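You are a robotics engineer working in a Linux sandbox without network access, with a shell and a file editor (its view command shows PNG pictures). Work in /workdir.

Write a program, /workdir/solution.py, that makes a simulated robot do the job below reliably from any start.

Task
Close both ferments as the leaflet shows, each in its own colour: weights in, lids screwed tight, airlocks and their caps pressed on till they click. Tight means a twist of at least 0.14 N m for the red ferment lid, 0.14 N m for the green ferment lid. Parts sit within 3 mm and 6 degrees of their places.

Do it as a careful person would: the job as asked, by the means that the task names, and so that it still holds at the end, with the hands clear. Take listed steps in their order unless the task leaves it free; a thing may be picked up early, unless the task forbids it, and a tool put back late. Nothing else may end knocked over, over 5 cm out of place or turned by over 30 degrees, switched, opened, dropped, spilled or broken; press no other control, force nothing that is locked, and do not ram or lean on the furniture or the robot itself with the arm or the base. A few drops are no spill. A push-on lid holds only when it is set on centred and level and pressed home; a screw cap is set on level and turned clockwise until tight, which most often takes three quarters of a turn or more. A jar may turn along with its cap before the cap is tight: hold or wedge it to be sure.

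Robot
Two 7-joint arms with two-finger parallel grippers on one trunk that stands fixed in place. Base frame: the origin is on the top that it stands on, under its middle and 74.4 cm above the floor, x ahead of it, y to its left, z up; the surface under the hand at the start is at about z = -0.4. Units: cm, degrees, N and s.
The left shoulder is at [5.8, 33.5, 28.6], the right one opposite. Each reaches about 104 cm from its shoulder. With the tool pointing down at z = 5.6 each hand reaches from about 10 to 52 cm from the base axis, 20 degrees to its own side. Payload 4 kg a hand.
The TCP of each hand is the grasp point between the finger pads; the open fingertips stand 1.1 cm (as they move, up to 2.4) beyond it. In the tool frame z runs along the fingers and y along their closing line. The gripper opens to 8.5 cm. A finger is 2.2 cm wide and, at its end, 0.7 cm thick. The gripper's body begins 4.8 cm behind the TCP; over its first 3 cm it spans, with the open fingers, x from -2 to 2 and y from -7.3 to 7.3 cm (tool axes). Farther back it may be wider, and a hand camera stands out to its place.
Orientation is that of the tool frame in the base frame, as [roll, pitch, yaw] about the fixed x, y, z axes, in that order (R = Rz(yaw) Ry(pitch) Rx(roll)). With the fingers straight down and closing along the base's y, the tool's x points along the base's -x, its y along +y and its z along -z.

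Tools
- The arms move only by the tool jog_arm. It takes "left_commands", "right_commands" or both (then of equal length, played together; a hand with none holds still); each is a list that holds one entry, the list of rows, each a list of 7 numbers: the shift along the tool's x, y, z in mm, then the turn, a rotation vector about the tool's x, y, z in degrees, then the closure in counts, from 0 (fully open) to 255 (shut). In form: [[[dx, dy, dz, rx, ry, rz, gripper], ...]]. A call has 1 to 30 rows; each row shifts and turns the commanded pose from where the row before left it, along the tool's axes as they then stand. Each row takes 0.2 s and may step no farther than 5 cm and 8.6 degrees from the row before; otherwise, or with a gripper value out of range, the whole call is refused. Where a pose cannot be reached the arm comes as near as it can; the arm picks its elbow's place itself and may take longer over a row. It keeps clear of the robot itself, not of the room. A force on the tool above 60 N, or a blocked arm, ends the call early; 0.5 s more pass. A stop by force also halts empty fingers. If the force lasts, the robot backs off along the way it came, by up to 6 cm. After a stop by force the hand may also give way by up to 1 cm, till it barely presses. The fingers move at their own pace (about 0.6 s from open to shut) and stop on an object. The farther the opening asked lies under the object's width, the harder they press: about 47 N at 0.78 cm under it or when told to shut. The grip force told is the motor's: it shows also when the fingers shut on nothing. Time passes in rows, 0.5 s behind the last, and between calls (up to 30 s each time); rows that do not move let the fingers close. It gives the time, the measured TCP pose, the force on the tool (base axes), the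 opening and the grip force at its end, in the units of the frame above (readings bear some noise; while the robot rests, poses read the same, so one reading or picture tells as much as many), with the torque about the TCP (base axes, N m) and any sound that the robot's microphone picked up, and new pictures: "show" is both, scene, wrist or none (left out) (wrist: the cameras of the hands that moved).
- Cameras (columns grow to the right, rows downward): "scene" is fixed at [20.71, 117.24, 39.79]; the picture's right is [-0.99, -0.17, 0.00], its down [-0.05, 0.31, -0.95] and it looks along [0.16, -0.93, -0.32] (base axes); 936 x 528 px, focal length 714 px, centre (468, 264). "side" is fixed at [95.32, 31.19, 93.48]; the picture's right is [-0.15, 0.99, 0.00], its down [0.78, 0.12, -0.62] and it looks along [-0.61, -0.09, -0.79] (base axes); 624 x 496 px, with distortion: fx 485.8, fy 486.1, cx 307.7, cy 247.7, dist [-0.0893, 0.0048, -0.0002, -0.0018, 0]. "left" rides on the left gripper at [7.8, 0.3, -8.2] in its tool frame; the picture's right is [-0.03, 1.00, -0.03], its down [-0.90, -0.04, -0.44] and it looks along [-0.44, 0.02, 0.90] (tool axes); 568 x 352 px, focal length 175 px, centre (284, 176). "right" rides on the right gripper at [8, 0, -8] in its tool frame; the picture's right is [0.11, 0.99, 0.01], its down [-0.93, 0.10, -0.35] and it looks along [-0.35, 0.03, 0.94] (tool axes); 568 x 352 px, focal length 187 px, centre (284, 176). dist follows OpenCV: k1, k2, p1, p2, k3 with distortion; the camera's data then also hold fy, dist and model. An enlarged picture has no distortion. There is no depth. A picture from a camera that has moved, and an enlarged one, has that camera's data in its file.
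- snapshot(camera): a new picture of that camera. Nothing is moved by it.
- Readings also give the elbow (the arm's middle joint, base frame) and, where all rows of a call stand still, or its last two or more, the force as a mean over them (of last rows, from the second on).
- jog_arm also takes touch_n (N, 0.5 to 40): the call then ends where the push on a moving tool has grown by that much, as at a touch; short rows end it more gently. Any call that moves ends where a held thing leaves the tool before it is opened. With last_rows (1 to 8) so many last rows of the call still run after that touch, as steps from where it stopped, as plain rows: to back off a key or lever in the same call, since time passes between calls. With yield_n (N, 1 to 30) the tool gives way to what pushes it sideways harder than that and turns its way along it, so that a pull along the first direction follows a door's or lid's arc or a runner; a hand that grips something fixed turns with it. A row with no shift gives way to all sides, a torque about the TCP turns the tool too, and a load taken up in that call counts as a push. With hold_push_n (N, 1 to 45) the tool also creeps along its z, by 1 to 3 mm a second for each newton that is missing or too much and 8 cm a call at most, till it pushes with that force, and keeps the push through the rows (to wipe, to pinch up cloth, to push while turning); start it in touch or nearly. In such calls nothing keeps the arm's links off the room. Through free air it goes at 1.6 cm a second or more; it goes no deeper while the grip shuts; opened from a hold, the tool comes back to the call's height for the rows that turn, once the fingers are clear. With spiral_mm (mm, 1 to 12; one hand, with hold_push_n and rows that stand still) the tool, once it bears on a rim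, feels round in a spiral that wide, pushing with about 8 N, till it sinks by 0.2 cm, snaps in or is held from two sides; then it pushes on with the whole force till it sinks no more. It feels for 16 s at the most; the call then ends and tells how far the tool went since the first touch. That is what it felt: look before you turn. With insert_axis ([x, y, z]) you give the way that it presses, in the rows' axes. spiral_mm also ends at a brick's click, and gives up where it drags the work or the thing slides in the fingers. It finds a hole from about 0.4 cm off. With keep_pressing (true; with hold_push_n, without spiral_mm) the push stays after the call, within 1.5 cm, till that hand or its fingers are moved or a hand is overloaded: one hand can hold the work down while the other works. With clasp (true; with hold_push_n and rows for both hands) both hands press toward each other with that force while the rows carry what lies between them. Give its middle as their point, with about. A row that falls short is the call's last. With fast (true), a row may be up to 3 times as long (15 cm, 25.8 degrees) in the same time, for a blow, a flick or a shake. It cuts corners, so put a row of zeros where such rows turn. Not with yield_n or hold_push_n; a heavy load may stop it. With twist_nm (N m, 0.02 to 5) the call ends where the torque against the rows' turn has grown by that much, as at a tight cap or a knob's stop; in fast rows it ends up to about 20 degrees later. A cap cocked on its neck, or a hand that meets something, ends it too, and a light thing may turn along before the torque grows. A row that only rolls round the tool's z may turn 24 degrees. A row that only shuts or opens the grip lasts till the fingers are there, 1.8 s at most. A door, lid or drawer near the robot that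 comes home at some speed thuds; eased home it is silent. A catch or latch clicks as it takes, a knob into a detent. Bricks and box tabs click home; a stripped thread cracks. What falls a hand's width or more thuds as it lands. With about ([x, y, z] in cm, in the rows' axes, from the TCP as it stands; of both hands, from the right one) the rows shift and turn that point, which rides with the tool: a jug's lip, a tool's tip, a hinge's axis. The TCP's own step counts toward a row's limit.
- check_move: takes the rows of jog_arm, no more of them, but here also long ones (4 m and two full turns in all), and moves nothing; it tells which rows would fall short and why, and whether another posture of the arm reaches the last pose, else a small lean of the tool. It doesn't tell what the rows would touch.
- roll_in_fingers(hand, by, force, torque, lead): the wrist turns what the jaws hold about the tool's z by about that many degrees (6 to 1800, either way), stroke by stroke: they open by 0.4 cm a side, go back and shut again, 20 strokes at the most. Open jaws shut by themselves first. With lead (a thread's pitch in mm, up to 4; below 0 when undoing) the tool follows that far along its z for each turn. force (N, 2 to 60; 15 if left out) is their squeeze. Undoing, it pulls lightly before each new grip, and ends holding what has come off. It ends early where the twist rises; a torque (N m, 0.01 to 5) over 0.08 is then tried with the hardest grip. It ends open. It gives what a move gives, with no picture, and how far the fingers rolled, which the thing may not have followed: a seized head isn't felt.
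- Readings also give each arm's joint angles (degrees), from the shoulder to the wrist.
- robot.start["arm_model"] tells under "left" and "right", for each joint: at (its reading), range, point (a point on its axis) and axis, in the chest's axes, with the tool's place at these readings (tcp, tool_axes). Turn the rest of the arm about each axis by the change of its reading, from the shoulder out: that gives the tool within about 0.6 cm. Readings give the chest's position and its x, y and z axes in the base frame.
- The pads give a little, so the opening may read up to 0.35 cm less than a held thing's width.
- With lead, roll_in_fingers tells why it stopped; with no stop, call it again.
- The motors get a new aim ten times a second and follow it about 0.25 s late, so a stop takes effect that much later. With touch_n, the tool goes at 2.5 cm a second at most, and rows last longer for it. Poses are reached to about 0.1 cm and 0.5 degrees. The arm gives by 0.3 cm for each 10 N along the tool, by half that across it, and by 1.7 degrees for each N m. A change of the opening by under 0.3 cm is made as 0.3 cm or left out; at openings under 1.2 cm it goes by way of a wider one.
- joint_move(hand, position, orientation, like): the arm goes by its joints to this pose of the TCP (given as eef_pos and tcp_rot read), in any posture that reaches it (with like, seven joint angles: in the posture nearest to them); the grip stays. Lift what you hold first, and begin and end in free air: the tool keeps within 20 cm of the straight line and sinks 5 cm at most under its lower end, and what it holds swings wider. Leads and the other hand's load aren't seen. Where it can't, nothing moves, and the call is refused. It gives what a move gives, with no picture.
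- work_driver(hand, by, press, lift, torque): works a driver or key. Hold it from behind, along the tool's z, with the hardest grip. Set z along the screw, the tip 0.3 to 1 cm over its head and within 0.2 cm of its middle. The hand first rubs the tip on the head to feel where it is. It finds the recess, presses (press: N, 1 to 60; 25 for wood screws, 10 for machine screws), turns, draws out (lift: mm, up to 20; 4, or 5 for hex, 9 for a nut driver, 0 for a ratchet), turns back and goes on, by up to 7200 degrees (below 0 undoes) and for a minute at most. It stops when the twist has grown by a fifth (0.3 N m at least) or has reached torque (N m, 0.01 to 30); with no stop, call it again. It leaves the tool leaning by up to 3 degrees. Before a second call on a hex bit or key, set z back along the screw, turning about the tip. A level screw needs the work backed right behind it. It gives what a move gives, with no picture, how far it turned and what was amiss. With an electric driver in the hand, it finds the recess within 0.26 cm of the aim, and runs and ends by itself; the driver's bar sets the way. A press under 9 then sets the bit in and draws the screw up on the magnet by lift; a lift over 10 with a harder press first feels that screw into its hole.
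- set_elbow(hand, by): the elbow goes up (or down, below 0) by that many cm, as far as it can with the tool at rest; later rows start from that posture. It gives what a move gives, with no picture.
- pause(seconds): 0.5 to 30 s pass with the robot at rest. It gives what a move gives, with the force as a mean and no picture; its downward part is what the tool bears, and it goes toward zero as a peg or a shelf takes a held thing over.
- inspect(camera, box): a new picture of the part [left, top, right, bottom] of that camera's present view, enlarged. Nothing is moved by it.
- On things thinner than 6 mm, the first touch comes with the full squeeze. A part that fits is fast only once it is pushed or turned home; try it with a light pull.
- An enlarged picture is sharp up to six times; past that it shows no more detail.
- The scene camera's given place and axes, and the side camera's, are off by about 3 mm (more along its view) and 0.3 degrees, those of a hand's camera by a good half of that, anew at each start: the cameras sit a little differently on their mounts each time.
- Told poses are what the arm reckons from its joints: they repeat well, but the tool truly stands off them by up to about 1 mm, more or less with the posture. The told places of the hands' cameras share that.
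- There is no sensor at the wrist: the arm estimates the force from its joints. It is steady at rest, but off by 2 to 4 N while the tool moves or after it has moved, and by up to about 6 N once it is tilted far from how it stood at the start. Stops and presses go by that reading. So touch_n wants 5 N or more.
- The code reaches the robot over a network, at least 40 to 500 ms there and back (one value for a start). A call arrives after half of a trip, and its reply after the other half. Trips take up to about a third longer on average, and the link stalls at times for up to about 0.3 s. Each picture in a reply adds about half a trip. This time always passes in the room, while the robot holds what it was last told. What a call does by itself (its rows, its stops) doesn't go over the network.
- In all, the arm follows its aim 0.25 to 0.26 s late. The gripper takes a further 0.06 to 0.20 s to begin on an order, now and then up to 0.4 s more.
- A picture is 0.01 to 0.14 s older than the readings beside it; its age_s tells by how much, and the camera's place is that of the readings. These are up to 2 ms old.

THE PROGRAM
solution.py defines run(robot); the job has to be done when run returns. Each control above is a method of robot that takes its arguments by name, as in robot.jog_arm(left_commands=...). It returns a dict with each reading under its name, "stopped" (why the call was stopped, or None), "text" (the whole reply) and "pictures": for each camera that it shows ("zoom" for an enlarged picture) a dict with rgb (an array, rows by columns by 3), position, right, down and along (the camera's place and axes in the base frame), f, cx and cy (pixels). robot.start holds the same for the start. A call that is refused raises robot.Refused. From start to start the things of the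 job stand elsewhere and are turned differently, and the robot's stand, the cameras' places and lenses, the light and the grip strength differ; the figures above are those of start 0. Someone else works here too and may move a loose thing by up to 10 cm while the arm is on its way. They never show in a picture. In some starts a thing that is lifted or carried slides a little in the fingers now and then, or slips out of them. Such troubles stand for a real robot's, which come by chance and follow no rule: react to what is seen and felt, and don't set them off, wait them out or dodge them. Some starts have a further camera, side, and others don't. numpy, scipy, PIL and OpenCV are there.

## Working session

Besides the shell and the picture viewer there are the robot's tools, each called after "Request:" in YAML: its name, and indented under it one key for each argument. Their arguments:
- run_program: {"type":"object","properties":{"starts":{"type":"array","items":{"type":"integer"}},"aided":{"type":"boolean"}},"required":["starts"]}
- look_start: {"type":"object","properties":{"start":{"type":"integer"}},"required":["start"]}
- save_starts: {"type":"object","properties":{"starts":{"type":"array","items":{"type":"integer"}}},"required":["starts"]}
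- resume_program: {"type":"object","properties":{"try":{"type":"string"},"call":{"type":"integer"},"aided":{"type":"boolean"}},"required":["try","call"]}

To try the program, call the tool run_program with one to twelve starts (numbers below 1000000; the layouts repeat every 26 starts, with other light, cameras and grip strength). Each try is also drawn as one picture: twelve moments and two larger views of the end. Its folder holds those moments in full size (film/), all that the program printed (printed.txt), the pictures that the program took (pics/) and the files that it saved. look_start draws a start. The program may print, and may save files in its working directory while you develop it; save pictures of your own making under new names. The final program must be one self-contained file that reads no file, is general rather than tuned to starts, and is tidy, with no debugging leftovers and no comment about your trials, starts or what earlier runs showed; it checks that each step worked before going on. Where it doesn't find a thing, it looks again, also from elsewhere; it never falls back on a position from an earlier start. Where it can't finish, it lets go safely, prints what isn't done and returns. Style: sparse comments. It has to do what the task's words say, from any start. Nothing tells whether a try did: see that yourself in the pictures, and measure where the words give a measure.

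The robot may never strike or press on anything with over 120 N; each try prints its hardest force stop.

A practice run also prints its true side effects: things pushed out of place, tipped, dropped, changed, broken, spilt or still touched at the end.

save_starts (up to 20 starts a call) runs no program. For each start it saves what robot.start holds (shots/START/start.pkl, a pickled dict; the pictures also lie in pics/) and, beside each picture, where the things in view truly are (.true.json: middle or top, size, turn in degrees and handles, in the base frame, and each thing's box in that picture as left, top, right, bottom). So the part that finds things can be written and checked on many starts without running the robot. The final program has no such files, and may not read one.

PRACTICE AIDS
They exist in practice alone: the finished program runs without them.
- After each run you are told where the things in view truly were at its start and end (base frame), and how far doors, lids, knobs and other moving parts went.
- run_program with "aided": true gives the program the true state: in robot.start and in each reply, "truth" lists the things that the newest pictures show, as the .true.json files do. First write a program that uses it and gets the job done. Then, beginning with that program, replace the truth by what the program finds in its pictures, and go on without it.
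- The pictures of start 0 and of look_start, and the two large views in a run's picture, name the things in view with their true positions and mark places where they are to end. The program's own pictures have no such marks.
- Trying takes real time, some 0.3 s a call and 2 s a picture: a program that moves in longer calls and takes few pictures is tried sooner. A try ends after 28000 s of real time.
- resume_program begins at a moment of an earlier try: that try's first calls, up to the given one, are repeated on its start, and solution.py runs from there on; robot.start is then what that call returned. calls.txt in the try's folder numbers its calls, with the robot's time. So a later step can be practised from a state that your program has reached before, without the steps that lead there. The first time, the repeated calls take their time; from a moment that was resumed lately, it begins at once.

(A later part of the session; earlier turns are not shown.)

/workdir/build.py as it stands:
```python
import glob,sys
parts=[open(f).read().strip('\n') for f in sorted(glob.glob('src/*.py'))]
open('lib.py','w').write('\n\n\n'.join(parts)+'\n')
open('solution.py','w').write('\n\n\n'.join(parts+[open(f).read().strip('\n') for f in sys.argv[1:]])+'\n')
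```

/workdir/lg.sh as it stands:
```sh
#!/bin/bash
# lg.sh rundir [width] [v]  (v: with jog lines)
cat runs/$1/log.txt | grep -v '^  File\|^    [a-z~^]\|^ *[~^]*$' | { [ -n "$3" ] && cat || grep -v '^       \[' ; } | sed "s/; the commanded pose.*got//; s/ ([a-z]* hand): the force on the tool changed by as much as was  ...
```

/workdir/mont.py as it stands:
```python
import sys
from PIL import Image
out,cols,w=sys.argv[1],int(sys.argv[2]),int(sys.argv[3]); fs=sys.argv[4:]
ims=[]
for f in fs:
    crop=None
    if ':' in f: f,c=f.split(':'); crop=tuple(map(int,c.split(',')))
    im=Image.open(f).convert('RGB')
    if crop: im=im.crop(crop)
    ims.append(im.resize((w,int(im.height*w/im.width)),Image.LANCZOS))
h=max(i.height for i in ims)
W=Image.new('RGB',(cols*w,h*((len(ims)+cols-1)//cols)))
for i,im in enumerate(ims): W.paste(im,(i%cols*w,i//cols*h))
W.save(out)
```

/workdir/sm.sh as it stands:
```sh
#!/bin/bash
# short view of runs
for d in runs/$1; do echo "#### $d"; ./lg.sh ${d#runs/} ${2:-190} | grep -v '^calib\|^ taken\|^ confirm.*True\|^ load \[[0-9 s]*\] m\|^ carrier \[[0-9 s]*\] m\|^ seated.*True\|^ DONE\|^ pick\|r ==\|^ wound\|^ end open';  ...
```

```bash
cd /workdir && python3 build.py; ./sm.sh '065*'; ./lg.sh 065_start334 200 v | sed -n '1,60p'; for r in 065_start329; do echo "## $r"; grep -a '  W \|r ==\|seated' runs/$r/log.txt | sed 's/  */ /g' | cut -c1-170 | head -70; done
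```

```text
#### runs/065_start323
[87 104s] survey table -0.55 stand [31.66 21.07 -0.55] 2
 ELBOW [124 204s] 67.30 -> 19.20 moved 0.07 
 W [202 330s] chilli jar [0. 0.2 7.7] r 0.20 tilt 0 jar [30.2 26.5 6.8] 0 line_up/trim/line/follow/jog
 W [203 331s] chilli jar [0. 0.1 7.7] r 0.10 tilt 1 jar [30.2 26.5 6.8] 0 line_up/trim/line/follow/jog
 W [205 336s] chilli jar [0.1 0.2 3.4] r 0.22 tilt 0 jar [30.2 26.5 6.8] 0 lower_in/ease/line/follow/jog
 W [206 337s] chilli jar [0.1 0.1 3.4] r 0.14 tilt 0 jar [30.2 26.5 6.8] 0 lower_in/ease/line/follow/jog
 W [207 338s] chilli jar [-0.1 0.1 3.4] r 0.14 tilt 0 jar [30.2 26.5 6.8] 0 lower_in/trim/line/follow/jog
 W [208 339s] chilli jar [0. 0.1 3.4] r 0.10 tilt 0 jar [30.2 26.5 6.8] 0 lower_in/trim/line/follow/jog
 carrier [234 377s] EXC m 0.84 0.86 moved [0. 0. 0.] at [34.2 16.08 6.8 ] tilt 0.0 err [ 0.3 -0.02 0. ] true tilt 0
Setback: the green weight slipped out.
 seek ('at [34.86 23.17 2.25] tilt 133.4 err [ 0.06 0.07 -0.15] true tilt 133', 0.56) [([30.2, 26.7, 10.2], 0), ([34.8, 23.1, 2.4], 133)]
 HUNT [244 391s] green weight at [34.86 23.17 2.25] tilt 133.4 err [ 0.06 0.07 -0.15] true tilt 133
 ELBOW [259 426s] 43.20 -> 16.90 moved 0.10 
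 seek ('at [34.83 49.38 1.78] tilt 133.7 err [ 0.03 0.08 -0.32] true tilt 133', 0.66) [([29.9, 26.6, 10.2], 0), ([34.8, 49.3, 2.1], 133)]
 HUNT [272 448s] green weight at [34.83 49.38 1.78] tilt 133.7 err [ 0.03 0.08 -0.32] true tilt 133
 seek ('at [36.22 47.36 1.92] tilt 1.4 err [-0.08 0.16 -0.18] true tilt 0', 0.78) [([29.9, 26.6, 10.2], 0), ([36.3, 47.2, 2.1], 0)]
 HUNT [299 502s] green weight at [36.22 47.36 1.92] tilt 1.4 err [-0.08 0.16 -0.18] true tilt 0
 W [318 531s] gherkin jar [-0.1 -0.1 7.9] r 0.14 tilt 0 jar [33.9 16. 6.8] 0 line_up/trim/line/follow/jog
 W [319 532s] gherkin jar [-0.1 0. 7.9] r 0.10 tilt 0 jar [33.9 16. 6.8] 0 line_up/trim/line/follow/jog
 W [320 533s] gherkin jar [-0.1 -0.1 7.8] r 0.14 tilt 0 jar [33.9 16. 6.8] 0 line_up/trim/line/follow/jog
 W [321 534s] gherkin jar [-0.2 0.1 7.9] r 0.22 tilt 0 jar [33.9 16. 6.8] 0 line_up/trim/line/follow/jog
 W [322 534s] gherkin jar [-0.1 -0.1 7.9] r 0.14 tilt 0 jar [33.9 16. 6.8] 0 line_up/trim/line/follow/jog
 W [323 539s] gherkin jar [-0.1 -0.1 3.4] r 0.14 tilt 0 jar [33.9 16. 6.8] 0 lower_in/ease/line/follow/jog
 W [324 540s] gherkin jar [-0.1 0. 3.5] r 0.10 tilt 1 jar [33.9 16. 6.8] 0 lower_in/trim/line/follow/jog
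 W [325 541s] gherkin jar [-0.1 -0.1 3.5] r 0.14 tilt 0 jar [33.9 16. 6.8] 0 lower_in/trim/line/follow/jog
 W [326 542s] gherkin jar [-0.2 0. 3.5] r 0.20 tilt 0 jar [33.9 16. 6.8] 0 lower_in/trim/line/follow/jog
 W [327 543s] gherkin jar [-0.1 0. 3.4] r 0.10 tilt 0 jar [33.8 16. 6.8] 0 lower_in/let_go/release/grip/jog
 W [365 591s] chilli jar [0.1 0.1 3.4] r 0.14 tilt 0 jar [29.9 26.5 6.8] 0 <module>/screw_on/wind/grip/jog
 W [366 598s] chilli jar [0. 0. 3.4] r 0.00 tilt 0 jar [30. 26.5 6.8] 0 <module>/screw_on/wind/follow/jog
 ELBOW [376 610s] 107.30 -> 83.00 moved 0.06 
 W [380 618s] chilli jar [0. 0.1 3.4] r 0.10 tilt 0 jar [30. 26.5 6.8] 0 <module>/screw_on/wind/grip/jog
 W [400 646s] chilli jar [0. 0. 3.4] r 0.00 tilt 0 jar [29.9 26.6 6.8] 0 <module>/screw_on/tighten/twist/jog
 W [402 648s] chilli jar [0. 0.1 3.4] r 0.10 tilt 0 jar [29.8 26.6 6.8] 0 <module>/screw_on/tighten/twist/jog
 W [403 650s] chilli jar [0. 0.1 3.5] r 0.10 tilt 1 jar [29.8 26.6 6.8] 1 <module>/screw_on/tighten/twist/jog
 W [404 651s] chilli jar [0.1 0.1 3.4] r 0.14 tilt 0 jar [29.7 26.5 6.8] 0 tighten/lift_off/line/follow/jog
 tight [405 652s] [0.33 0.17] turned 450.00
 ELBOW [439 691s] 76.00 -> 46.70 moved 0.09 
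 ELBOW [455 715s] 84.90 -> 43.40 moved 0.02 
 W [464 731s] gherkin jar [-0.1 0.1 3.4] r 0.14 tilt 0 jar [33.9 15.8 6.8] 0 <module>/screw_on/wind/follow/jog
 W [465 732s] gherkin jar [-0.1 0. 3.4] r 0.10 tilt 0 jar [33.9 15.9 6.8] 0 wind/let_go/release/grip/jog
 W [482 752s] gherkin jar [-0.1 0.1 3.4] r 0.14 tilt 0 jar [33.9 15.8 6.8] 0 bear_on/ease/line/follow/jog
 W [483 754s] gherkin jar [-0.1 0. 3.4] r 0.10 tilt 0 jar [33.9 15.9 6.8] 0 bear_on/ease/line/follow/jog
 W [485 756s] gherkin jar [-0.1 0.1 3.4] r 0.14 tilt 0 jar [34.1 15.9 6.8] 0 <module>/screw_on/tighten/twist/jog
 W [486 758s] gherkin jar [0. 0.1 3.4] r 0.10 tilt 0 jar [34.1 16. 6.8] 0 <module>/screw_on/tighten/twist/jog
 W [487 759s] gherkin jar [0. 0. 3.4] r 0.00 tilt 0 jar [34.1 16.1 6.8] 0 <module>/screw_on/tighten/twist/jog
 W [488 760s] gherkin jar [-0.1 0. 3.4] r 0.10 tilt 0 jar [34.1 16.1 6.8] 0 tighten/lift_off/line/follow/jog
 tight [489 762s] [0.35 0.01] turned 451.00
 W [513 802s] chilli jar [0.1 0. 3.4] r 0.10 tilt 0 jar [29.7 26.5 6.8] 0 _run_module_as_main/_run_code/<module>/press_on/jog
 W [514 804s] chilli jar [0.1 0.1 3.4] r 0.14 tilt 0 jar [29.7 26.5 6.8] 0 press_on/let_go/release/grip/jog
 W [623 973s] chilli jar [0. 0. 3.4] r 0.00 tilt 0 jar [29.8 26.5 6.8] 0 _run_module_as_main/_run_code/<module>/press_on/jog
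 W [624 975s] chilli jar [0.1 0. 3.4] r 0.10 tilt 0 jar [29.8 26.5 6.8] 0 _run_module_as_main/_run_code/<module>/press_on/jog
 W [625 977s] chilli jar [0. 0.1 3.4] r 0.10 tilt 0 jar [29.8 26.5 6.8] 0 press_on/let_go/release/grip/jog
 W [634 989s] chilli jar [0.1 0. 3.4] r 0.10 tilt 0 jar [29.8 26.5 6.8] 0 _run_module_as_main/_run_code/<module>/press_on/jog
 W [635 990s] chilli jar [0. 0.1 3.4] r 0.10 tilt 0 jar [29.8 26.5 6.8] 0 press_on/lift_off/line/follow/jog
 W [659 1024s] chilli jar [0. 0. 3.4] r 0.00 tilt 0 jar [29.8 26.5 6.8] 0 _run_module_as_main/_run_code/<module>/press_on/jog
 W [659 1024s] gherkin jar [0. 0.1 3.4] r 0.10 tilt 0 jar [34.1 16. 6.8] 0 _run_module_as_main/_run_code/<module>/press_on/jog
 W [660 1026s] gherkin jar [-0.1 0.1 3.4] r 0.14 tilt 0 jar [34.2 16. 6.8] 0 _run_module_as_main/_run_code/<module>/press_on/jog
Both ferments are closed.
[677 1051s] END 1232.44
[234 377s] l 3  [30.16 16.08 20.57] F [-0.2 -1.2 -1. ] Mz 0.06 w 0.53 0.00 j7 -16 ['heard: thud', 'stopped in row 3 (left hand): the held thing left the tool; the commanded pose is now the measured one']
#### runs/065_start329
[85 86s] survey table -0.00 stand [21.5 1.88 -0. ] 2
 green jar at [ 24.77 -45.62 7.13] tilt 15.4 err [0.17 0.38 0.33] true tilt 0
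 ends [97 142s] at [43.13 20.77 2.87] tilt 91.0 err [0.03 0.07 0.07] true tilt 90 [0.6, 0.37]
 W [191 285s] chilli jar [-0.1 0. 7.6] r 0.10 tilt 0 jar [19.5 6.8 7.1] 0 line_up/trim/line/follow/jog
 W [192 286s] chilli jar [-0.1 -0.2 7.7] r 0.22 tilt 0 jar [19.5 6.8 7.1] 0 line_up/trim/line/follow/jog
 W [193 287s] chilli jar [0. 0. 7.7] r 0.00 tilt 0 jar [19.5 6.8 7.1] 0 line_up/trim/line/follow/jog
 W [194 292s] chilli jar [ 0. -0.1 3.5] r 0.10 tilt 0 jar [19.5 6.9 7.1] 0 lower_in/ease/line/follow/jog
 W [197 294s] chilli jar [-0.1 -0.1 3.6] r 0.14 tilt 1 jar [19.5 6.9 7.1] 0 lower_in/trim/line/follow/jog
 W [198 295s] chilli jar [ 0. -0.1 3.5] r 0.10 tilt 0 jar [19.5 6.9 7.1] 0 lower_in/trim/line/follow/jog
 W [246 370s] gherkin jar [-0.1 -0.1 7.8] r 0.14 tilt 0 jar [24.4 -3.1 7.1] 0 line_up/trim/line/follow/jog
 W [247 374s] gherkin jar [-0.1 0. 3.5] r 0.10 tilt 0 jar [24.4 -3.1 7.1] 0 lower_in/ease/line/follow/jog
 W [249 376s] gherkin jar [-0.1 -0.1 3.5] r 0.14 tilt 0 jar [24.4 -3.1 7.1] 0 lower_in/trim/line/follow/jog
 W [251 379s] gherkin jar [-0.1 0. 3.5] r 0.10 tilt 0 jar [24.3 -3.2 7.1] 0 lower_in/let_go/line/follow/jog
 W [281 427s] chilli jar [ 0. -0.2 3.5] r 0.20 tilt 0 jar [19.5 6.9 7.1] 0 screw_on/let_go/release/grip/jog
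 W [296 443s] chilli jar [ 0.1 -0.1 3.5] r 0.14 tilt 1 jar [19.5 6.8 7.1] 1 <module>/screw_on/wind/grip/jog
 W [297 449s] chilli jar [ 0. -0.1 3.4] r 0.10 tilt 0 jar [19.5 6.8 7.1] 0 <module>/screw_on/wind/follow/jog
 W [297 449s] gherkin jar [-0.1 -0.1 3.5] r 0.14 tilt 0 jar [24.3 -3.2 7.1] 0 <module>/screw_on/wind/follow/jog
 W [298 451s] chilli jar [ 0. -0.1 3.5] r 0.10 tilt 0 jar [19.5 6.8 7.1] 0 wind/let_go/release/grip/jog
 ELBOW [307 460s] 85.70 -> 41.70 moved 0.01 
 W [311 466s] chilli jar [ 0.1 -0.1 3.5] r 0.14 tilt 0 jar [19.5 6.8 7.1] 0 <module>/screw_on/wind/grip/jog
 W [312 472s] chilli jar [ 0. -0.2 3.5] r 0.20 tilt 0 jar [19.5 6.8 7.1] 0 <module>/screw_on/wind/follow/jog
 W [313 474s] chilli jar [ 0. -0.1 3.5] r 0.10 tilt 0 jar [19.5 6.8 7.1] 0 wind/let_go/release/grip/jog
 W [333 496s] chilli jar [ 0. -0.1 3.4] r 0.10 tilt 0 jar [19.5 6.8 7.1] 0 <module>/screw_on/tighten/twist/jog
 W [333 496s] gherkin jar [ 0. -0.1 3.5] r 0.10 tilt 0 jar [24.3 -3.2 7.1] 0 <module>/screw_on/tighten/twist/jog
 W [334 497s] chilli jar [ 0. -0.2 3.4] r 0.20 tilt 0 jar [19.5 6.9 7.1] 0 <module>/screw_on/tighten/twist/jog
 W [334 497s] gherkin jar [-0.1 -0.1 3.5] r 0.14 tilt 0 jar [24.3 -3.2 7.1] 0 <module>/screw_on/tighten/twist/jog
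 W [335 499s] chilli jar [ 0. -0.1 3.4] r 0.10 tilt 0 jar [19.5 6.9 7.1] 0 <module>/screw_on/tighten/twist/jog
 W [335 499s] gherkin jar [ 0. -0.1 3.5] r 0.10 tilt 0 jar [24.3 -3.2 7.1] 0 <module>/screw_on/tighten/twist/jog
 W [337 501s] chilli jar [ 0. -0.2 3.5] r 0.20 tilt 0 jar [19.4 7. 7.1] 0 tighten/lift_off/line/follow/jog
 tight [338 502s] [0.4 0.12] turned 452.00
 W [383 585s] gherkin jar [-0.1 -0.1 3.5] r 0.14 tilt 0 jar [24.3 -3.2 7.1] 0 screw_on/let_go/release/grip/jog
 ELBOW [392 593s] -91.70 -> -32.10 moved 0.05 
 W [397 598s] gherkin jar [-0.1 0. 3.5] r 0.10 tilt 0 jar [24.3 -3.2 7.1] 0 <module>/screw_on/wind/grip/jog
 W [398 605s] gherkin jar [-0.1 -0.1 3.4] r 0.14 tilt 0 jar [24.4 -2.9 7.1] 0 <module>/screw_on/wind/follow/jog
 W [399 606s] gherkin jar [-0.1 -0.1 3.5] r 0.14 tilt 0 jar [24.4 -2.9 7.1] 0 wind/let_go/release/grip/jog
 ELBOW [408 616s] -93.10 -> -15.40 moved 0.05 
 W [415 629s] gherkin jar [-0.1 -0.1 3.4] r 0.14 tilt 0 jar [24.4 -2.9 7.1] 0 <module>/screw_on/wind/follow/jog
 W [416 631s] gherkin jar [-0.1 0. 3.5] r 0.10 tilt 0 jar [24.4 -3. 7.1] 0 wind/let_go/release/grip/jog
 ELBOW [424 638s] -58.10 -> -17.50 moved 0.14 
 W [438 654s] gherkin jar [-0.1 -0.1 3.4] r 0.14 tilt 0 jar [24.4 -2.9 7.1] 0 <module>/screw_on/tighten/twist/jog
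 W [440 657s] gherkin jar [-0.1 0. 3.4] r 0.10 tilt 0 jar [24.3 -3. 7.1] 0 <module>/screw_on/tighten/twist/jog
 W [441 659s] chilli jar [ 0. -0.1 3.5] r 0.10 tilt 0 jar [19.4 7. 7.1] 0 <module>/screw_on/tighten/twist/jog
 W [441 659s] gherkin jar [-0.1 -0.1 3.4] r 0.14 tilt 0 jar [24.2 -3.1 7.1] 0 <module>/screw_on/tighten/twist/jog
 W [442 660s] gherkin jar [-0.1 0. 3.5] r 0.10 tilt 0 jar [24.3 -3.1 7.1] 0 tighten/lift_off/line/follow/jog
 tight [443 661s] [0.35 0.04] turned 449.00
 W [473 714s] chilli jar [ 0. -0.1 3.4] r 0.10 tilt 0 jar [19.4 7. 7.1] 0 _run_module_as_main/_run_code/<module>/press_on/jog
 W [475 718s] chilli jar [ 0. -0.1 3.5] r 0.10 tilt 0 jar [19.4 7. 7.1] 0 press_on/let_go/release/grip/jog
 W [487 735s] chilli jar [ 0. -0.2 3.4] r 0.20 tilt 0 jar [19.5 7. 7.1] 0 _run_module_as_main/_run_code/<module>/press_on/jog
 W [488 736s] chilli jar [-0.1 -0.2 3.5] r 0.22 tilt 0 jar [19.5 7. 7.1] 0 press_on/lift_off/line/follow/jog
 W [518 786s] gherkin jar [-0.1 0. 3.4] r 0.10 tilt 0 jar [24.3 -3.1 7.1] 0 _run_module_as_main/_run_code/<module>/press_on/jog
 W [520 790s] gherkin jar [-0.1 0. 3.5] r 0.10 tilt 0 jar [24.3 -3.1 7.1] 0 press_on/let_go/release/grip/jog
 ends [565 862s] at [ 29.23 -22.45 0.93] tilt 89.6 err [0.13 0.05 0.03] true tilt 89 [0.88, 0.72]
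 W [627 964s] chilli jar [ 0. -0.2 3.4] r 0.20 tilt 0 jar [19.5 7. 7.1] 0 _run_module_as_main/_run_code/<module>/press_on/jog
 W [628 966s] chilli jar [ 0. -0.1 3.5] r 0.10 tilt 0 jar [19.5 6.9 7.1] 0 _run_module_as_main/_run_code/<module>/press_on/jog
 W [628 966s] gherkin jar [-0.1 -0.1 3.5] r 0.14 tilt 0 jar [24.3 -3.1 7.1] 0 _run_module_as_main/_run_code/<module>/press_on/jog
 W [629 967s] chilli jar [ 0. -0.2 3.5] r 0.20 tilt 0 jar [19.4 7. 7.1] 0 press_on/let_go/release/grip/jog
 W [670 1030s] gherkin jar [-0.1 -0.1 3.4] r 0.14 tilt 0 jar [24.3 -3.1 7.1] 0 _run_module_as_main/_run_code/<module>/press_on/jog
 W [671 1031s] gherkin jar [-0.1 -0.1 3.5] r 0.14 tilt 0 jar [24.3 -3.1 7.1] 0 press_on/let_go/release/grip/jog
Both ferments are closed.
[687 1054s] END 1233.50
#### runs/065_start334
[83 80s] survey table -0.77 stand [ 17.79 -10.95 -0.77] 2
 W [169 235s] chilli jar [ 0. -0.1 7.7] r 0.10 tilt 0 jar [19.7 -5.8 6.6] 0 line_up/trim/line/follow/jog
 W [170 240s] chilli jar [ 0. -0.1 3.4] r 0.10 tilt 0 jar [19.7 -5.8 6.6] 0 lower_in/ease/line/follow/jog
 W [171 241s] chilli jar [-0.1 -0.1 3.4] r 0.14 tilt 1 jar [19.7 -5.8 6.6] 0 lower_in/trim/line/follow/jog
 W [172 242s] chilli jar [0. 0. 3.5] r 0.00 tilt 0 jar [19.7 -5.8 6.6] 0 lower_in/trim/line/follow/jog
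 W [173 243s] chilli jar [ 0. -0.2 3.5] r 0.20 tilt 0 jar [19.7 -5.8 6.6] 0 lower_in/trim/line/follow/jog
 W [174 244s] chilli jar [ 0. -0.1 3.6] r 0.10 tilt 0 jar [19.7 -5.8 6.6] 0 lower_in/trim/line/follow/jog
 W [175 245s] chilli jar [ 0. -0.1 3.4] r 0.10 tilt 0 jar [19.7 -5.8 6.6] 0 lower_in/let_go/release/grip/jog
 W [222 328s] gherkin jar [ 0. -0.1 7.8] r 0.10 tilt 1 jar [ 16.6 -16.6 6.6] 0 line_up/trim/line/follow/jog
 W [223 333s] gherkin jar [ 0.1 -0.1 3.4] r 0.14 tilt 0 jar [ 16.6 -16.6 6.6] 0 lower_in/ease/line/follow/jog
 W [224 334s] gherkin jar [ 0. -0.1 3.4] r 0.10 tilt 1 jar [ 16.6 -16.6 6.6] 0 lower_in/trim/line/follow/jog
 W [225 334s] gherkin jar [-0.1 0. 3.4] r 0.10 tilt 0 jar [ 16.6 -16.6 6.6] 0 lower_in/trim/line/follow/jog
 W [226 335s] gherkin jar [ 0.1 -0.1 3.6] r 0.14 tilt 0 jar [ 16.6 -16.6 6.6] 0 lower_in/trim/line/follow/jog
 W [227 336s] gherkin jar [0. 0. 3.5] r 0.00 tilt 0 jar [ 16.6 -16.6 6.6] 0 lower_in/trim/line/follow/jog
 W [228 338s] gherkin jar [0. 0. 3.4] r 0.00 tilt 0 jar [ 16.6 -16.6 6.6] 0 lower_in/let_go/release/grip/jog
 W [229 339s] gherkin jar [0.1 0.1 3.4] r 0.14 tilt 0 jar [ 16.6 -16.6 6.6] 0 lower_in/let_go/line/follow/jog
 W [255 374s] chilli jar [0. 0. 3.4] r 0.00 tilt 0 jar [19.7 -5.8 6.6] 0 screw_on/let_go/release/grip/jog
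 ELBOW [264 382s] 68.50 -> 28.40 moved 0.05 
 W [269 388s] chilli jar [ 0. -0.1 3.4] r 0.10 tilt 0 jar [19.7 -5.8 6.6] 0 <module>/screw_on/wind/grip/jog
 W [270 395s] chilli jar [0. 0. 3.4] r 0.00 tilt 0 jar [19.8 -5.9 6.6] 0 <module>/screw_on/wind/follow/jog
 ELBOW [280 406s] 78.20 -> 28.30 moved 0.03 
 W [286 419s] chilli jar [-0.1 0. 3.4] r 0.10 tilt 0 jar [19.7 -6. 6.6] 0 <module>/screw_on/wind/follow/jog
 W [305 441s] chilli jar [0. 0. 3.4] r 0.00 tilt 0 jar [19.7 -6. 6.6] 0 <module>/screw_on/tighten/twist/jog
 W [306 443s] chilli jar [ 0. -0.1 3.4] r 0.10 tilt 0 jar [19.8 -5.9 6.6] 0 <module>/screw_on/tighten/twist/jog
 W [307 444s] chilli jar [0. 0. 3.4] r 0.00 tilt 0 jar [19.8 -5.9 6.6] 0 <module>/screw_on/tighten/twist/jog
 W [309 447s] chilli jar [-0.1 0. 3.4] r 0.10 tilt 0 jar [19.9 -5.8 6.6] 0 tighten/lift_off/line/follow/jog
 tight [310 448s] [0.28 0.03] turned 453.00
 W [362 548s] gherkin jar [0. 0.1 3.4] r 0.10 tilt 0 jar [ 16.6 -16.6 6.6] 0 screw_on/let_go/release/grip/jog
 W [377 565s] gherkin jar [0. 0. 3.4] r 0.00 tilt 0 jar [ 16.6 -16.6 6.6] 0 <module>/screw_on/wind/follow/jog
 ELBOW [387 576s] 60.70 -> 26.40 moved 0.05 
 W [394 589s] gherkin jar [0. 0.1 3.4] r 0.10 tilt 0 jar [ 16.7 -16.6 6.6] 0 <module>/screw_on/wind/follow/jog
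 ELBOW [403 597s] 44.20 -> 27.50 moved 0.02 
 W [414 613s] gherkin jar [0. 0. 3.4] r 0.00 tilt 0 jar [ 16.6 -16.6 6.6] 0 <module>/screw_on/tighten/twist/jog
 W [415 614s] gherkin jar [0. 0.1 3.4] r 0.10 tilt 0 jar [ 16.7 -16.6 6.6] 0 <module>/screw_on/tighten/twist/jog
 W [417 617s] chilli jar [0. 0. 3.4] r 0.00 tilt 0 jar [19.9 -5.8 6.6] 0 <module>/screw_on/tighten/twist/jog
 W [417 617s] gherkin jar [0. 0. 3.4] r 0.00 tilt 0 jar [ 16.7 -16.4 6.6] 0 <module>/screw_on/tighten/twist/jog
 W [418 618s] gherkin jar [0.1 0.1 3.4] r 0.14 tilt 0 jar [ 16.6 -16.5 6.6] 0 tighten/lift_off/line/follow/jog
 tight [419 619s] [0.47 0.11] turned 449.00
 W [441 651s] chilli jar [-0.1 0. 3.4] r 0.10 tilt 0 jar [19.9 -5.8 6.6] 0 _run_module_as_main/_run_code/<module>/press_on/jog
 W [442 653s] chilli jar [0. 0. 3.4] r 0.00 tilt 0 jar [19.8 -5.8 6.6] 0 _run_module_as_main/_run_code/<module>/press_on/jog
 W [450 669s] chilli jar [-0.1 0. 3.4] r 0.10 tilt 0 jar [19.9 -5.8 6.6] 0 bear_on/ease/line/follow/jog
 W [452 673s] chilli jar [ 0. -0.1 3.4] r 0.10 tilt 0 jar [19.9 -5.8 6.6] 0 _run_module_as_main/_run_code/<module>/press_on/jog
 W [453 674s] chilli jar [-0.1 0. 3.4] r 0.10 tilt 0 jar [19.9 -5.8 6.6] 0 press_on/lift_off/line/follow/jog
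 W [480 720s] gherkin jar [0. 0.1 3.4] r 0.10 tilt 0 jar [ 16.7 -16.5 6.6] 0 press_on/ease/line/follow/jog
 W [490 737s] gherkin jar [0. 0. 3.4] r 0.00 tilt 0 jar [ 16.7 -16.4 6.6] 0 _run_module_as_main/_run_code/<module>/press_on/jog
 W [491 738s] gherkin jar [0. 0.1 3.4] r 0.10 tilt 0 jar [ 16.7 -16.5 6.6] 0 press_on/lift_off/line/follow/jog
 W [519 783s] chilli jar [0. 0. 3.4] r 0.00 tilt 0 jar [19.8 -5.8 6.6] 0 lower_in/trim/line/follow/jog
 W [520 784s] chilli jar [-0.1 0. 3.4] r 0.10 tilt 0 jar [19.9 -5.8 6.6] 0 lower_in/let_go/release/grip/jog
 W [532 806s] chilli jar [-0.1 -0.1 3.4] r 0.14 tilt 0 jar [19.9 -5.8 6.6] 0 <module>/centre/walk/follow/jog
 W [533 808s] chilli jar [-0.1 0. 3.4] r 0.10 tilt 0 jar [19.9 -5.8 6.6] 0 centre/walk/line/follow/jog
Setback: the red cap has moved.
 seek ('at [29.68 27.87 1.25] tilt 2.9 err [-0.02 0.07 0.05] true tilt 0', 0.79) [([29.7, 27.8, 1.2], 0)]
 HUNT [598 917s] red cap at [29.68 27.87 1.25] tilt 2.9 err [-0.02 0.07 0.05] true tilt 0
 W [626 961s] chilli jar [0. 0. 3.4] r 0.00 tilt 0 jar [19.9 -5.8 6.6] 0 _run_module_as_main/_run_code/<module>/press_on/jog
 W [666 1027s] gherkin jar [0. 0. 3.4] r 0.00 tilt 0 jar [ 16.7 -16.4 6.6] 0 _run_module_as_main/_run_code/<module>/press_on/jog
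 W [668 1030s] gherkin jar [0.1 0.1 3.4] r 0.14 tilt 0 jar [ 16.6 -16.5 6.6] 0 press_on/let_go/release/grip/jog
Both ferments are closed.
[684 1056s] END 1260.06
 [8 20s] l 1 [26.51 50.64 39.88] F [ 1.3 -0.8 0.4] Mz 0.26 w 8.53 0.20 j7 57 
calib left [-0.05 -0.07 0.28] m 0.85
 [48 56s] r 1 [ 26.16 -51.35 39.65] F [-0.2 0.1 -0.3] Mz 0.25 w 8.53 0.00 j7 60 
calib right [-0.11 -0.07 -0.21] m 0.88
[83 80s] survey table -0.77 stand [ 17.79 -10.95 -0.77] 2
[83 80s] 174r == red jar
 confirm [90 118s] True [0.73, 0.32] m 0.73 0.71 0.73 at [35.76 15.44 6.26] tilt 0.0 err [ 0.06 -0.06 -0.04] true tilt 0 
 pick [91 121s] right cost 0.36 lean 0.00 tooltilt 0.00 open 8.20 [ 58. 41. -0. 72. 0. 67. -28.]
 [97 127s] r 9 t8 [35.82 15.46 9.57] F [-0.9 0.7 1.4] Mz 0.36 w 8.23 0.00 j7 -27 
 [98 129s] r 1 [35.78 15.45 9.67] F [-1.3 0.8 1.7] Mz 0.25 w 5.98 36.50 j7 -27 
 taken m 0.67
 carrier [103 135s] m 0.75 0.75 moved [-0.04 -0.08 0.21] 
 load [105 137s] m 0.38 0.53 0.53 moved [ 0.04 -0.02 -0.01] 0.63 at [19.63 -5.72 11.06] tilt 0.7 err [ 0.03 0.08 -0.04] true tilt 1
 [108 142s] r 12 t8 [19.73 -5.73 9.95] F [-0.9 1. -0.5] Mz 0.35 w 5.98 36.40 j7 7 short -0.04
 [109 144s] r 1 [19.72 -5.74 9.95] F [-1.1 0.8 0.7] Mz 0.37 w 7.41 0.00 j7 7 
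 [111 147s] r 1 [19.72 -5.68 17.13] F [-0.3 0. 0.6] Mz 0.13 w 8.53 0.10 j7 9 
 seated [115 151s] True m 0.74 [-0.05 -0.08 -0.01]
 DONE [115 151s] true foot on carrier [-0.03 -0.03 0.22] tilt 0 yaw 95.00 None
[115 151s] 239r == green jar
 confirm [122 164s] True [0.67, 0.33] m 0.67 0.62 0.66 at [ 24.52 -50.77 6.24] tilt 0.0 err [ 0.02 -0.07 -0.06] true tilt 0 
 confirm [124 168s] True [0.66, 0.4] m 0.66 0.59 0.66 at [ 24.54 -50.8 6.24] tilt 0.0 err [ 0.04 -0.1 -0.06] true tilt 0 
 pick [125 171s] right cost 0.81 lean 54.00 tooltilt 54.00 open 8.20 [-43. 57. 3. 78. -2. 99. 2.]
 [129 177s] r 15 t8 [ 24.8 -51.15 6.16] F [-0.1 -0.9 0.4] Mz 0.03 w 8.19 0.00 j7 1 
 [130 178s] r 1 [ 24.89 -51.15 6.21] F [2.7 0.5 2.5] Mz 0.07 w 5.98 36.70 j7 1 
 taken m 0.56
 carrier [135 185s] m 0.64 0.64 moved [-0.02 -0.14 -0.14] 
 load [137 187s] m 0.54 0.54 0.56 moved [-0. 0.02 0.03] 0.30 at [ 16.52 -16.67 10.88] tilt 0.5 err [ 0.02 -0.07 -0.02] true tilt 0
 [139 191s] r 12 t8 [ 17.07 -16.93 6.51] F [ 0.5 -0.3 4.7] Mz 0.13 w 5.98 36.80 j7 -14 short 0.08
 [140 193s] r 1 [ 17.07 -16.93 6.51] F [ 0. -1.3 2.4] Mz 0.08 w 7.41 0.10 j7 -14 
 [142 196s] r 1 [ 23.94 -21.14 12.31] F [-0.2 -1.6 1.3] Mz -0.25 w 8.53 0.20 j7 -18 
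 seated [148 208s] True m 0.74 [ 0.15 -0.03 0.01]
 DONE [148 208s] true foot on carrier [0.08 0.05 0.36] tilt 0 yaw -97.00 None
[148 208s] 300r == red weight
 confirm [152 215s] True [0.86, 0.84] m 0.86 0.84 0.86 at [24. 18.96 2.02] tilt 0.0 err [ 0.1 -0.04 0.12] true tilt 0 
 pick [153 217s] right cost 0.43 lean 0.00 tooltilt 0.00 open 3.58 [ 70. 42. -2. 80. 2. 59. -42.]
 [160 224s] r 5 t8 [24.08 19.03 4.78] F [-1.1 -0.8 1.5] Mz 0.32 w 3.57 0.10 j7 -41 
 [161 225s] r 1 [24.07 19.02 4.77] F [-0.8 -1.1 1.4] Mz 0.31 w 1.36 28.90 j7 -41 
 taken m 0.86
 carrier [166 232s] m 0.62 0.62 moved [-0. -0.09 0.01] at [19.73 -5.86 6.6 ] tilt 0.0 err [ 0.03 -0.06 -0. ] true tilt 0
 load [168 234s] m 0.78 0.83 0.83 moved [0. 0. 0.02] 0.01 at [19.74 -5.91 16.37] tilt 0.1 err [0.04 0.09 0.07] true tilt 0
 W [169 235s] chilli jar [ 0. -0.1 7.7] r 0.10 tilt 0 jar [19.7 -5.8 6.6] 0 line_up/trim/line/follow/jog
 W [170 240s] chilli jar [ 0. -0.1 3.4] r 0.10 tilt 0 jar [19.7 -5.8 6.6] 0 lower_in/ease/line/follow/jog
 [170 240s] r 19 t8 [19.81 -5.75 12.87] F [-1.6 -0.3 2.4] Mz 0.42 w 1.36 28.60 j7 -7 short 0.02
 W [171 241s] chilli jar [-0.1 -0.1 3.4] r 0.14 tilt 1 jar [19.7 -5.8 6.6] 0 lower_in/trim/line/follow/jog
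 W [172 242s] chilli jar [0. 0. 3.5] r 0.00 tilt 0 jar [19.7 -5.8 6.6] 0 lower_in/trim/line/follow/jog
 W [173 243s] chilli jar [ 0. -0.2 3.5] r 0.20 tilt 0 jar [19.7 -5.8 6.6] 0 lower_in/trim/line/follow/jog
 W [174 244s] chilli jar [ 0. -0.1 3.6] r 0.10 tilt 0 jar [19.7 -5.8 6.6] 0 lower_in/trim/line/follow/jog
 W [175 245s] chilli jar [ 0. -0.1 3.4] r 0.10 tilt 0 jar [19.7 -5.8 6.6] 0 lower_in/let_go/release/grip/jog
 [175 245s] r 1 [19.8 -5.8 13.01] F [-1.6 -1.5 0.6] Mz 0.21 w 1.84 0.10 j7 -7 
 [177 248s] r 1 [19.69 -5.81 17.06] F [-0.3 0. -0.5] Mz 0.08 w 8.53 0.10 j7 -6 
 seated [181 252s] True m 0.81 [ 0.03 -0.04 0.02]
 DONE [181 252s] true foot on carrier [ 0. -0.1 7.75] tilt 0 yaw -145.00 95.00
[181 252s] 345r == green weight
 confirm [186 267s] True [0.89, 0.79] m 0.89 0.85 0.87 at [ 15.58 -48.7 1.94] tilt 0.0 err [-0.02 -0.1 0.04] true tilt 0 
 pick [187 274s] right cost 5.08 lean 20.00 tooltilt 20.00 open 3.58 STAGE [-53. 22. 8. 126. -4. 53. 4.]
 [192 279s] r 4 t8 [ 15.84 -49.15 4.64] F [0. 0.1 1.5] Mz 0.31 w 3.57 0.00 j7 6 
 [193 280s] r 1 [ 15.84 -49.17 4.64] F [-0.7 -0.5 1. ] Mz 0.20 w 1.36 27.80 j7 7 
 taken m 0.82
 load [195 282s] m 0.84 0.79 0.79 moved [-0.15 0. 0.03] 3.29 at [ 15.54 -48.66 7.01] tilt 3.5 err [ 0.04 -0.06 0.01] true tilt 1
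 [197 290s] r 9 t8 [ 32.6 -15.49 4.14] F [-1.7 -0.2 1.3] Mz 0.25 w 1.36 27.40 j7 -36 short -8.49
## 065_start329
[85 86s] 174r == red ferment's jar
 seated [132 202s] True m 0.61 [0.12 0.03 0. ]
[132 202s] 278r == green ferment's jar
 seated [171 263s] True m 0.56 [-0. -0.07 -0. ]
[171 263s] 338r == red ferment's weight
 W [191 285s] chilli jar [-0.1 0. 7.6] r 0.10 tilt 0 jar [19.5 6.8 7.1] 0 line_up/trim/line/follow/jog
 W [192 286s] chilli jar [-0.1 -0.2 7.7] r 0.22 tilt 0 jar [19.5 6.8 7.1] 0 line_up/trim/line/follow/jog
 W [193 287s] chilli jar [0. 0. 7.7] r 0.00 tilt 0 jar [19.5 6.8 7.1] 0 line_up/trim/line/follow/jog
 W [194 292s] chilli jar [ 0. -0.1 3.5] r 0.10 tilt 0 jar [19.5 6.9 7.1] 0 lower_in/ease/line/follow/jog
 W [197 294s] chilli jar [-0.1 -0.1 3.6] r 0.14 tilt 1 jar [19.5 6.9 7.1] 0 lower_in/trim/line/follow/jog
 W [198 295s] chilli jar [ 0. -0.1 3.5] r 0.10 tilt 0 jar [19.5 6.9 7.1] 0 lower_in/trim/line/follow/jog
 seated [205 302s] True m 0.72 [ 0.09 -0.01 0.02]
[205 302s] 381r == green ferment's weight
 W [246 370s] gherkin jar [-0.1 -0.1 7.8] r 0.14 tilt 0 jar [24.4 -3.1 7.1] 0 line_up/trim/line/follow/jog
 W [247 374s] gherkin jar [-0.1 0. 3.5] r 0.10 tilt 0 jar [24.4 -3.1 7.1] 0 lower_in/ease/line/follow/jog
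 W [249 376s] gherkin jar [-0.1 -0.1 3.5] r 0.14 tilt 0 jar [24.4 -3.1 7.1] 0 lower_in/trim/line/follow/jog
 W [251 379s] gherkin jar [-0.1 0. 3.5] r 0.10 tilt 0 jar [24.3 -3.2 7.1] 0 lower_in/let_go/line/follow/jog
 seated [256 385s] True m 0.78 [-0.03 -0.04 0.02]
[256 385s] 480r == red ferment's lid
 W [281 427s] chilli jar [ 0. -0.2 3.5] r 0.20 tilt 0 jar [19.5 6.9 7.1] 0 screw_on/let_go/release/grip/jog
 W [296 443s] chilli jar [ 0.1 -0.1 3.5] r 0.14 tilt 1 jar [19.5 6.8 7.1] 1 <module>/screw_on/wind/grip/jog
 W [297 449s] chilli jar [ 0. -0.1 3.4] r 0.10 tilt 0 jar [19.5 6.8 7.1] 0 <module>/screw_on/wind/follow/jog
 W [297 449s] gherkin jar [-0.1 -0.1 3.5] r 0.14 tilt 0 jar [24.3 -3.2 7.1] 0 <module>/screw_on/wind/follow/jog
 W [298 451s] chilli jar [ 0. -0.1 3.5] r 0.10 tilt 0 jar [19.5 6.8 7.1] 0 wind/let_go/release/grip/jog
 W [311 466s] chilli jar [ 0.1 -0.1 3.5] r 0.14 tilt 0 jar [19.5 6.8 7.1] 0 <module>/screw_on/wind/grip/jog
 W [312 472s] chilli jar [ 0. -0.2 3.5] r 0.20 tilt 0 jar [19.5 6.8 7.1] 0 <module>/screw_on/wind/follow/jog
 W [313 474s] chilli jar [ 0. -0.1 3.5] r 0.10 tilt 0 jar [19.5 6.8 7.1] 0 wind/let_go/release/grip/jog
 W [333 496s] chilli jar [ 0. -0.1 3.4] r 0.10 tilt 0 jar [19.5 6.8 7.1] 0 <module>/screw_on/tighten/twist/jog
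 W [333 496s] gherkin jar [ 0. -0.1 3.5] r 0.10 tilt 0 jar [24.3 -3.2 7.1] 0 <module>/screw_on/tighten/twist/jog
 W [334 497s] chilli jar [ 0. -0.2 3.4] r 0.20 tilt 0 jar [19.5 6.9 7.1] 0 <module>/screw_on/tighten/twist/jog
 W [334 497s] gherkin jar [-0.1 -0.1 3.5] r 0.14 tilt 0 jar [24.3 -3.2 7.1] 0 <module>/screw_on/tighten/twist/jog
 W [335 499s] chilli jar [ 0. -0.1 3.4] r 0.10 tilt 0 jar [19.5 6.9 7.1] 0 <module>/screw_on/tighten/twist/jog
 W [335 499s] gherkin jar [ 0. -0.1 3.5] r 0.10 tilt 0 jar [24.3 -3.2 7.1] 0 <module>/screw_on/tighten/twist/jog
 W [337 501s] chilli jar [ 0. -0.2 3.5] r 0.20 tilt 0 jar [19.4 7. 7.1] 0 tighten/lift_off/line/follow/jog
[338 502s] 612r == green ferment's lid
 W [383 585s] gherkin jar [-0.1 -0.1 3.5] r 0.14 tilt 0 jar [24.3 -3.2 7.1] 0 screw_on/let_go/release/grip/jog
 W [397 598s] gherkin jar [-0.1 0. 3.5] r 0.10 tilt 0 jar [24.3 -3.2 7.1] 0 <module>/screw_on/wind/grip/jog
 W [398 605s] gherkin jar [-0.1 -0.1 3.4] r 0.14 tilt 0 jar [24.4 -2.9 7.1] 0 <module>/screw_on/wind/follow/jog
 W [399 606s] gherkin jar [-0.1 -0.1 3.5] r 0.14 tilt 0 jar [24.4 -2.9 7.1] 0 wind/let_go/release/grip/jog
 W [415 629s] gherkin jar [-0.1 -0.1 3.4] r 0.14 tilt 0 jar [24.4 -2.9 7.1] 0 <module>/screw_on/wind/follow/jog
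 W [416 631s] gherkin jar [-0.1 0. 3.5] r 0.10 tilt 0 jar [24.4 -3. 7.1] 0 wind/let_go/release/grip/jog
 W [438 654s] gherkin jar [-0.1 -0.1 3.4] r 0.14 tilt 0 jar [24.4 -2.9 7.1] 0 <module>/screw_on/tighten/twist/jog
 W [440 657s] gherkin jar [-0.1 0. 3.4] r 0.10 tilt 0 jar [24.3 -3. 7.1] 0 <module>/screw_on/tighten/twist/jog
 W [441 659s] chilli jar [ 0. -0.1 3.5] r 0.10 tilt 0 jar [19.4 7. 7.1] 0 <module>/screw_on/tighten/twist/jog
 W [441 659s] gherkin jar [-0.1 -0.1 3.4] r 0.14 tilt 0 jar [24.2 -3.1 7.1] 0 <module>/screw_on/tighten/twist/jog
 W [442 660s] gherkin jar [-0.1 0. 3.5] r 0.10 tilt 0 jar [24.3 -3.1 7.1] 0 tighten/lift_off/line/follow/jog
[443 661s] 801r == red ferment's airlock
 W [473 714s] chilli jar [ 0. -0.1 3.4] r 0.10 tilt 0 jar [19.4 7. 7.1] 0 _run_module_as_main/_run_code/<module>/press_on/jog
 W [475 718s] chilli jar [ 0. -0.1 3.5] r 0.10 tilt 0 jar [19.4 7. 7.1] 0 press_on/let_go/release/grip/jog
 W [487 735s] chilli jar [ 0. -0.2 3.4] r 0.20 tilt 0 jar [19.5 7. 7.1] 0 _run_module_as_main/_run_code/<module>/press_on/jog
 W [488 736s] chilli jar [-0.1 -0.2 3.5] r 0.22 tilt 0 jar [19.5 7. 7.1] 0 press_on/lift_off/line/follow/jog
[489 737s] 884r == green ferment's airlock
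 W [518 786s] gherkin jar [-0.1 0. 3.4] r 0.10 tilt 0 jar [24.3 -3.1 7.1] 0 _run_module_as_main/_run_code/<module>/press_on/jog
 W [520 790s] gherkin jar [-0.1 0. 3.5] r 0.10 tilt 0 jar [24.3 -3.1 7.1] 0 press_on/let_go/release/grip/jog
[521 792s] 943r == red ferment's bell
 seated [555 840s] True m 0.66 [ 0.02 -0.01 0. ]
[555 840s] 994r == green ferment's bell
 seated [600 922s] True m 0.70 [-0.06 -0.02 0. ]
[600 922s] 1073r == red ferment's cap
 W [627 964s] chilli jar [ 0. -0.2 3.4] r 0.20 tilt 0 jar [19.5 7. 7.1] 0 _run_module_as_main/_run_code/<module>/press_on/jog
 W [628 966s] chilli jar [ 0. -0.1 3.5] r 0.10 tilt 0 jar [19.5 6.9 7.1] 0 _run_module_as_main/_run_code/<module>/press_on/jog
 W [628 966s] gherkin jar [-0.1 -0.1 3.5] r 0.14 tilt 0 jar [24.3 -3.1 7.1] 0 _run_module_as_main/_run_code/<module>/press_on/jog
 W [629 967s] chilli jar [ 0. -0.2 3.5] r 0.20 tilt 0 jar [19.4 7. 7.1] 0 press_on/let_go/release/grip/jog
[630 969s] 1132r == green ferment's cap
 W [670 1030s] gherkin jar [-0.1 -0.1 3.4] r 0.14 tilt 0 jar [24.3 -3.1 7.1] 0 _run_module_as_main/_run_code/<module>/press_on/jog
 W [671 1031s] gherkin jar [-0.1 -0.1 3.5] r 0.14 tilt 0 jar [24.3 -3.1 7.1] 0 press_on/let_go/release/grip/jog
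 seated [678 1038s] True m 0.84 [-0.03 -0.06 0.01]
 seated [684 1043s] True m 0.82 [ 0.01 -0.05 0.02]
```

```bash
cd /workdir && ls runs/063_start334/pics | grep zoom.png | awk -F_ '$1>=110 && $1<=215' | tr '\n' ' '; cd runs/063_start334/pics; python3 /workdir/mont.py /workdir/tmp/a.png 4 400 $(ls | grep zoom.png | awk -F_ '$1>=128 && $1<=205' | head -20)
```

```text
110_zoom.png 116_zoom.png 119_zoom.png 121_zoom.png 131_zoom.png 133_zoom.png 137_zoom.png 139_zoom.png 141_zoom.png 144_zoom.png 149_zoom.png 155_zoom.png 157_zoom.png 160_zoom.png 169_zoom.png 171_zoom.png 173_zoom.png 180_zoom.png 182_zoom.png 184_zoom.png 192_zoom.png 204_zoom.png 207_zoom.png 209_zoom.png 211_zoom.png 213_zoom.png 
```

```bash
cd /workdir && cat dev/frompics.py | head -40; ls runs/063_start334/film; cat runs/063_start334/pics/149_zoom.json | tr -d ' \n' | cut -c1-600
```

```text
import sys,json,glob,pickle
from lib import *
from PIL import Image
np.set_printoptions(precision=2,suppress=True,linewidth=200)
def pic(f):
    d=json.load(open(f[:-4]+'.json')); d['rgb']=np.array(Image.open(f).convert('RGB')); return d
def survey_of(run, start):
    fs=sorted(glob.glob(f'runs/{run}/pics/*.png')); fs=[f for f in fs if '/000_' not in f]
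    class R: pass
    r=R(); r.start=start; j=Job(r); it=iter(fs); pans=[]; triples=[]
    def at(h,p):
        t=camera_of(p)@h.mount.inverse(); j.readings[h.side+'_eef_pos']=t.p; j.readings[h.side+'_tcp_rot']=Rotation.from_matrix(t.rot).as_euler('xyz',degrees=True); return p
    for h in j.hands:
        pads=[at(h,pic(next(it))) for _ in range(2)]
        c,m=camera_correction(h.pose,[View(p) for p in pads]); h.correction=c
        for _ in range(3):
            pans.append(h.view(stitch([at(h,pic(next(it))) for _ in range(4)])))
            triples.append([h.view(at(h,pic(next(it)))) for _ in range(3)])
    return j,pans,triples
def draw(w,pts,out):
    tops=(w.clutter<=0).sum(2)*w.CELL-3
    a=cv2.resize(cv2.applyColorMap(np.uint8(np.clip(tops/30*255,0,255)),cv2.COLORMAP_JET),None,fx=4,fy=4,interpolation=cv2.INTER_NEAREST)
    b=np.zeros_like(a); P=np.vstack(pts); P=P[P[:,2]>w.table+1]; P=P[P[:,2].argsort()]
    c=np.rint((P-w.CORNER)/w.CELL*4).astype(int); ok=(c[:,0]>=0)&(c[:,0]<a.shape[0])&(c[:,1]>=0)&(c[:,1]<a.shape[1])
    b[c[ok,0],c[ok,1]]=cv2.applyColorMap(np.uint8(np.clip(P[ok,2]/30*255,0,255)),cv2.COLORMAP_JET)[:,0]
    cv2.imwrite(out,np.vstack([a[::-1,::-1],b[::-1,::-1]]))
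00_0s.png
01_37s.png
02_73s.png
03_146s.png
04_212s.png
05_299s.png
06_416s.png
07_573s.png
08_790s.png
09_924s.png
10_1081s.png
11_1260s.png
{"position":[37.06,-62.64,8.87],"right":[-0.7292,-0.6811,0.0651],"down":[-0.1095,0.2101,0.9716],"along":[-0.6754,0.7014,-0.2278],"f":421.8,"cx":253.0,"cy":148.6,"age_s":0.113}
```

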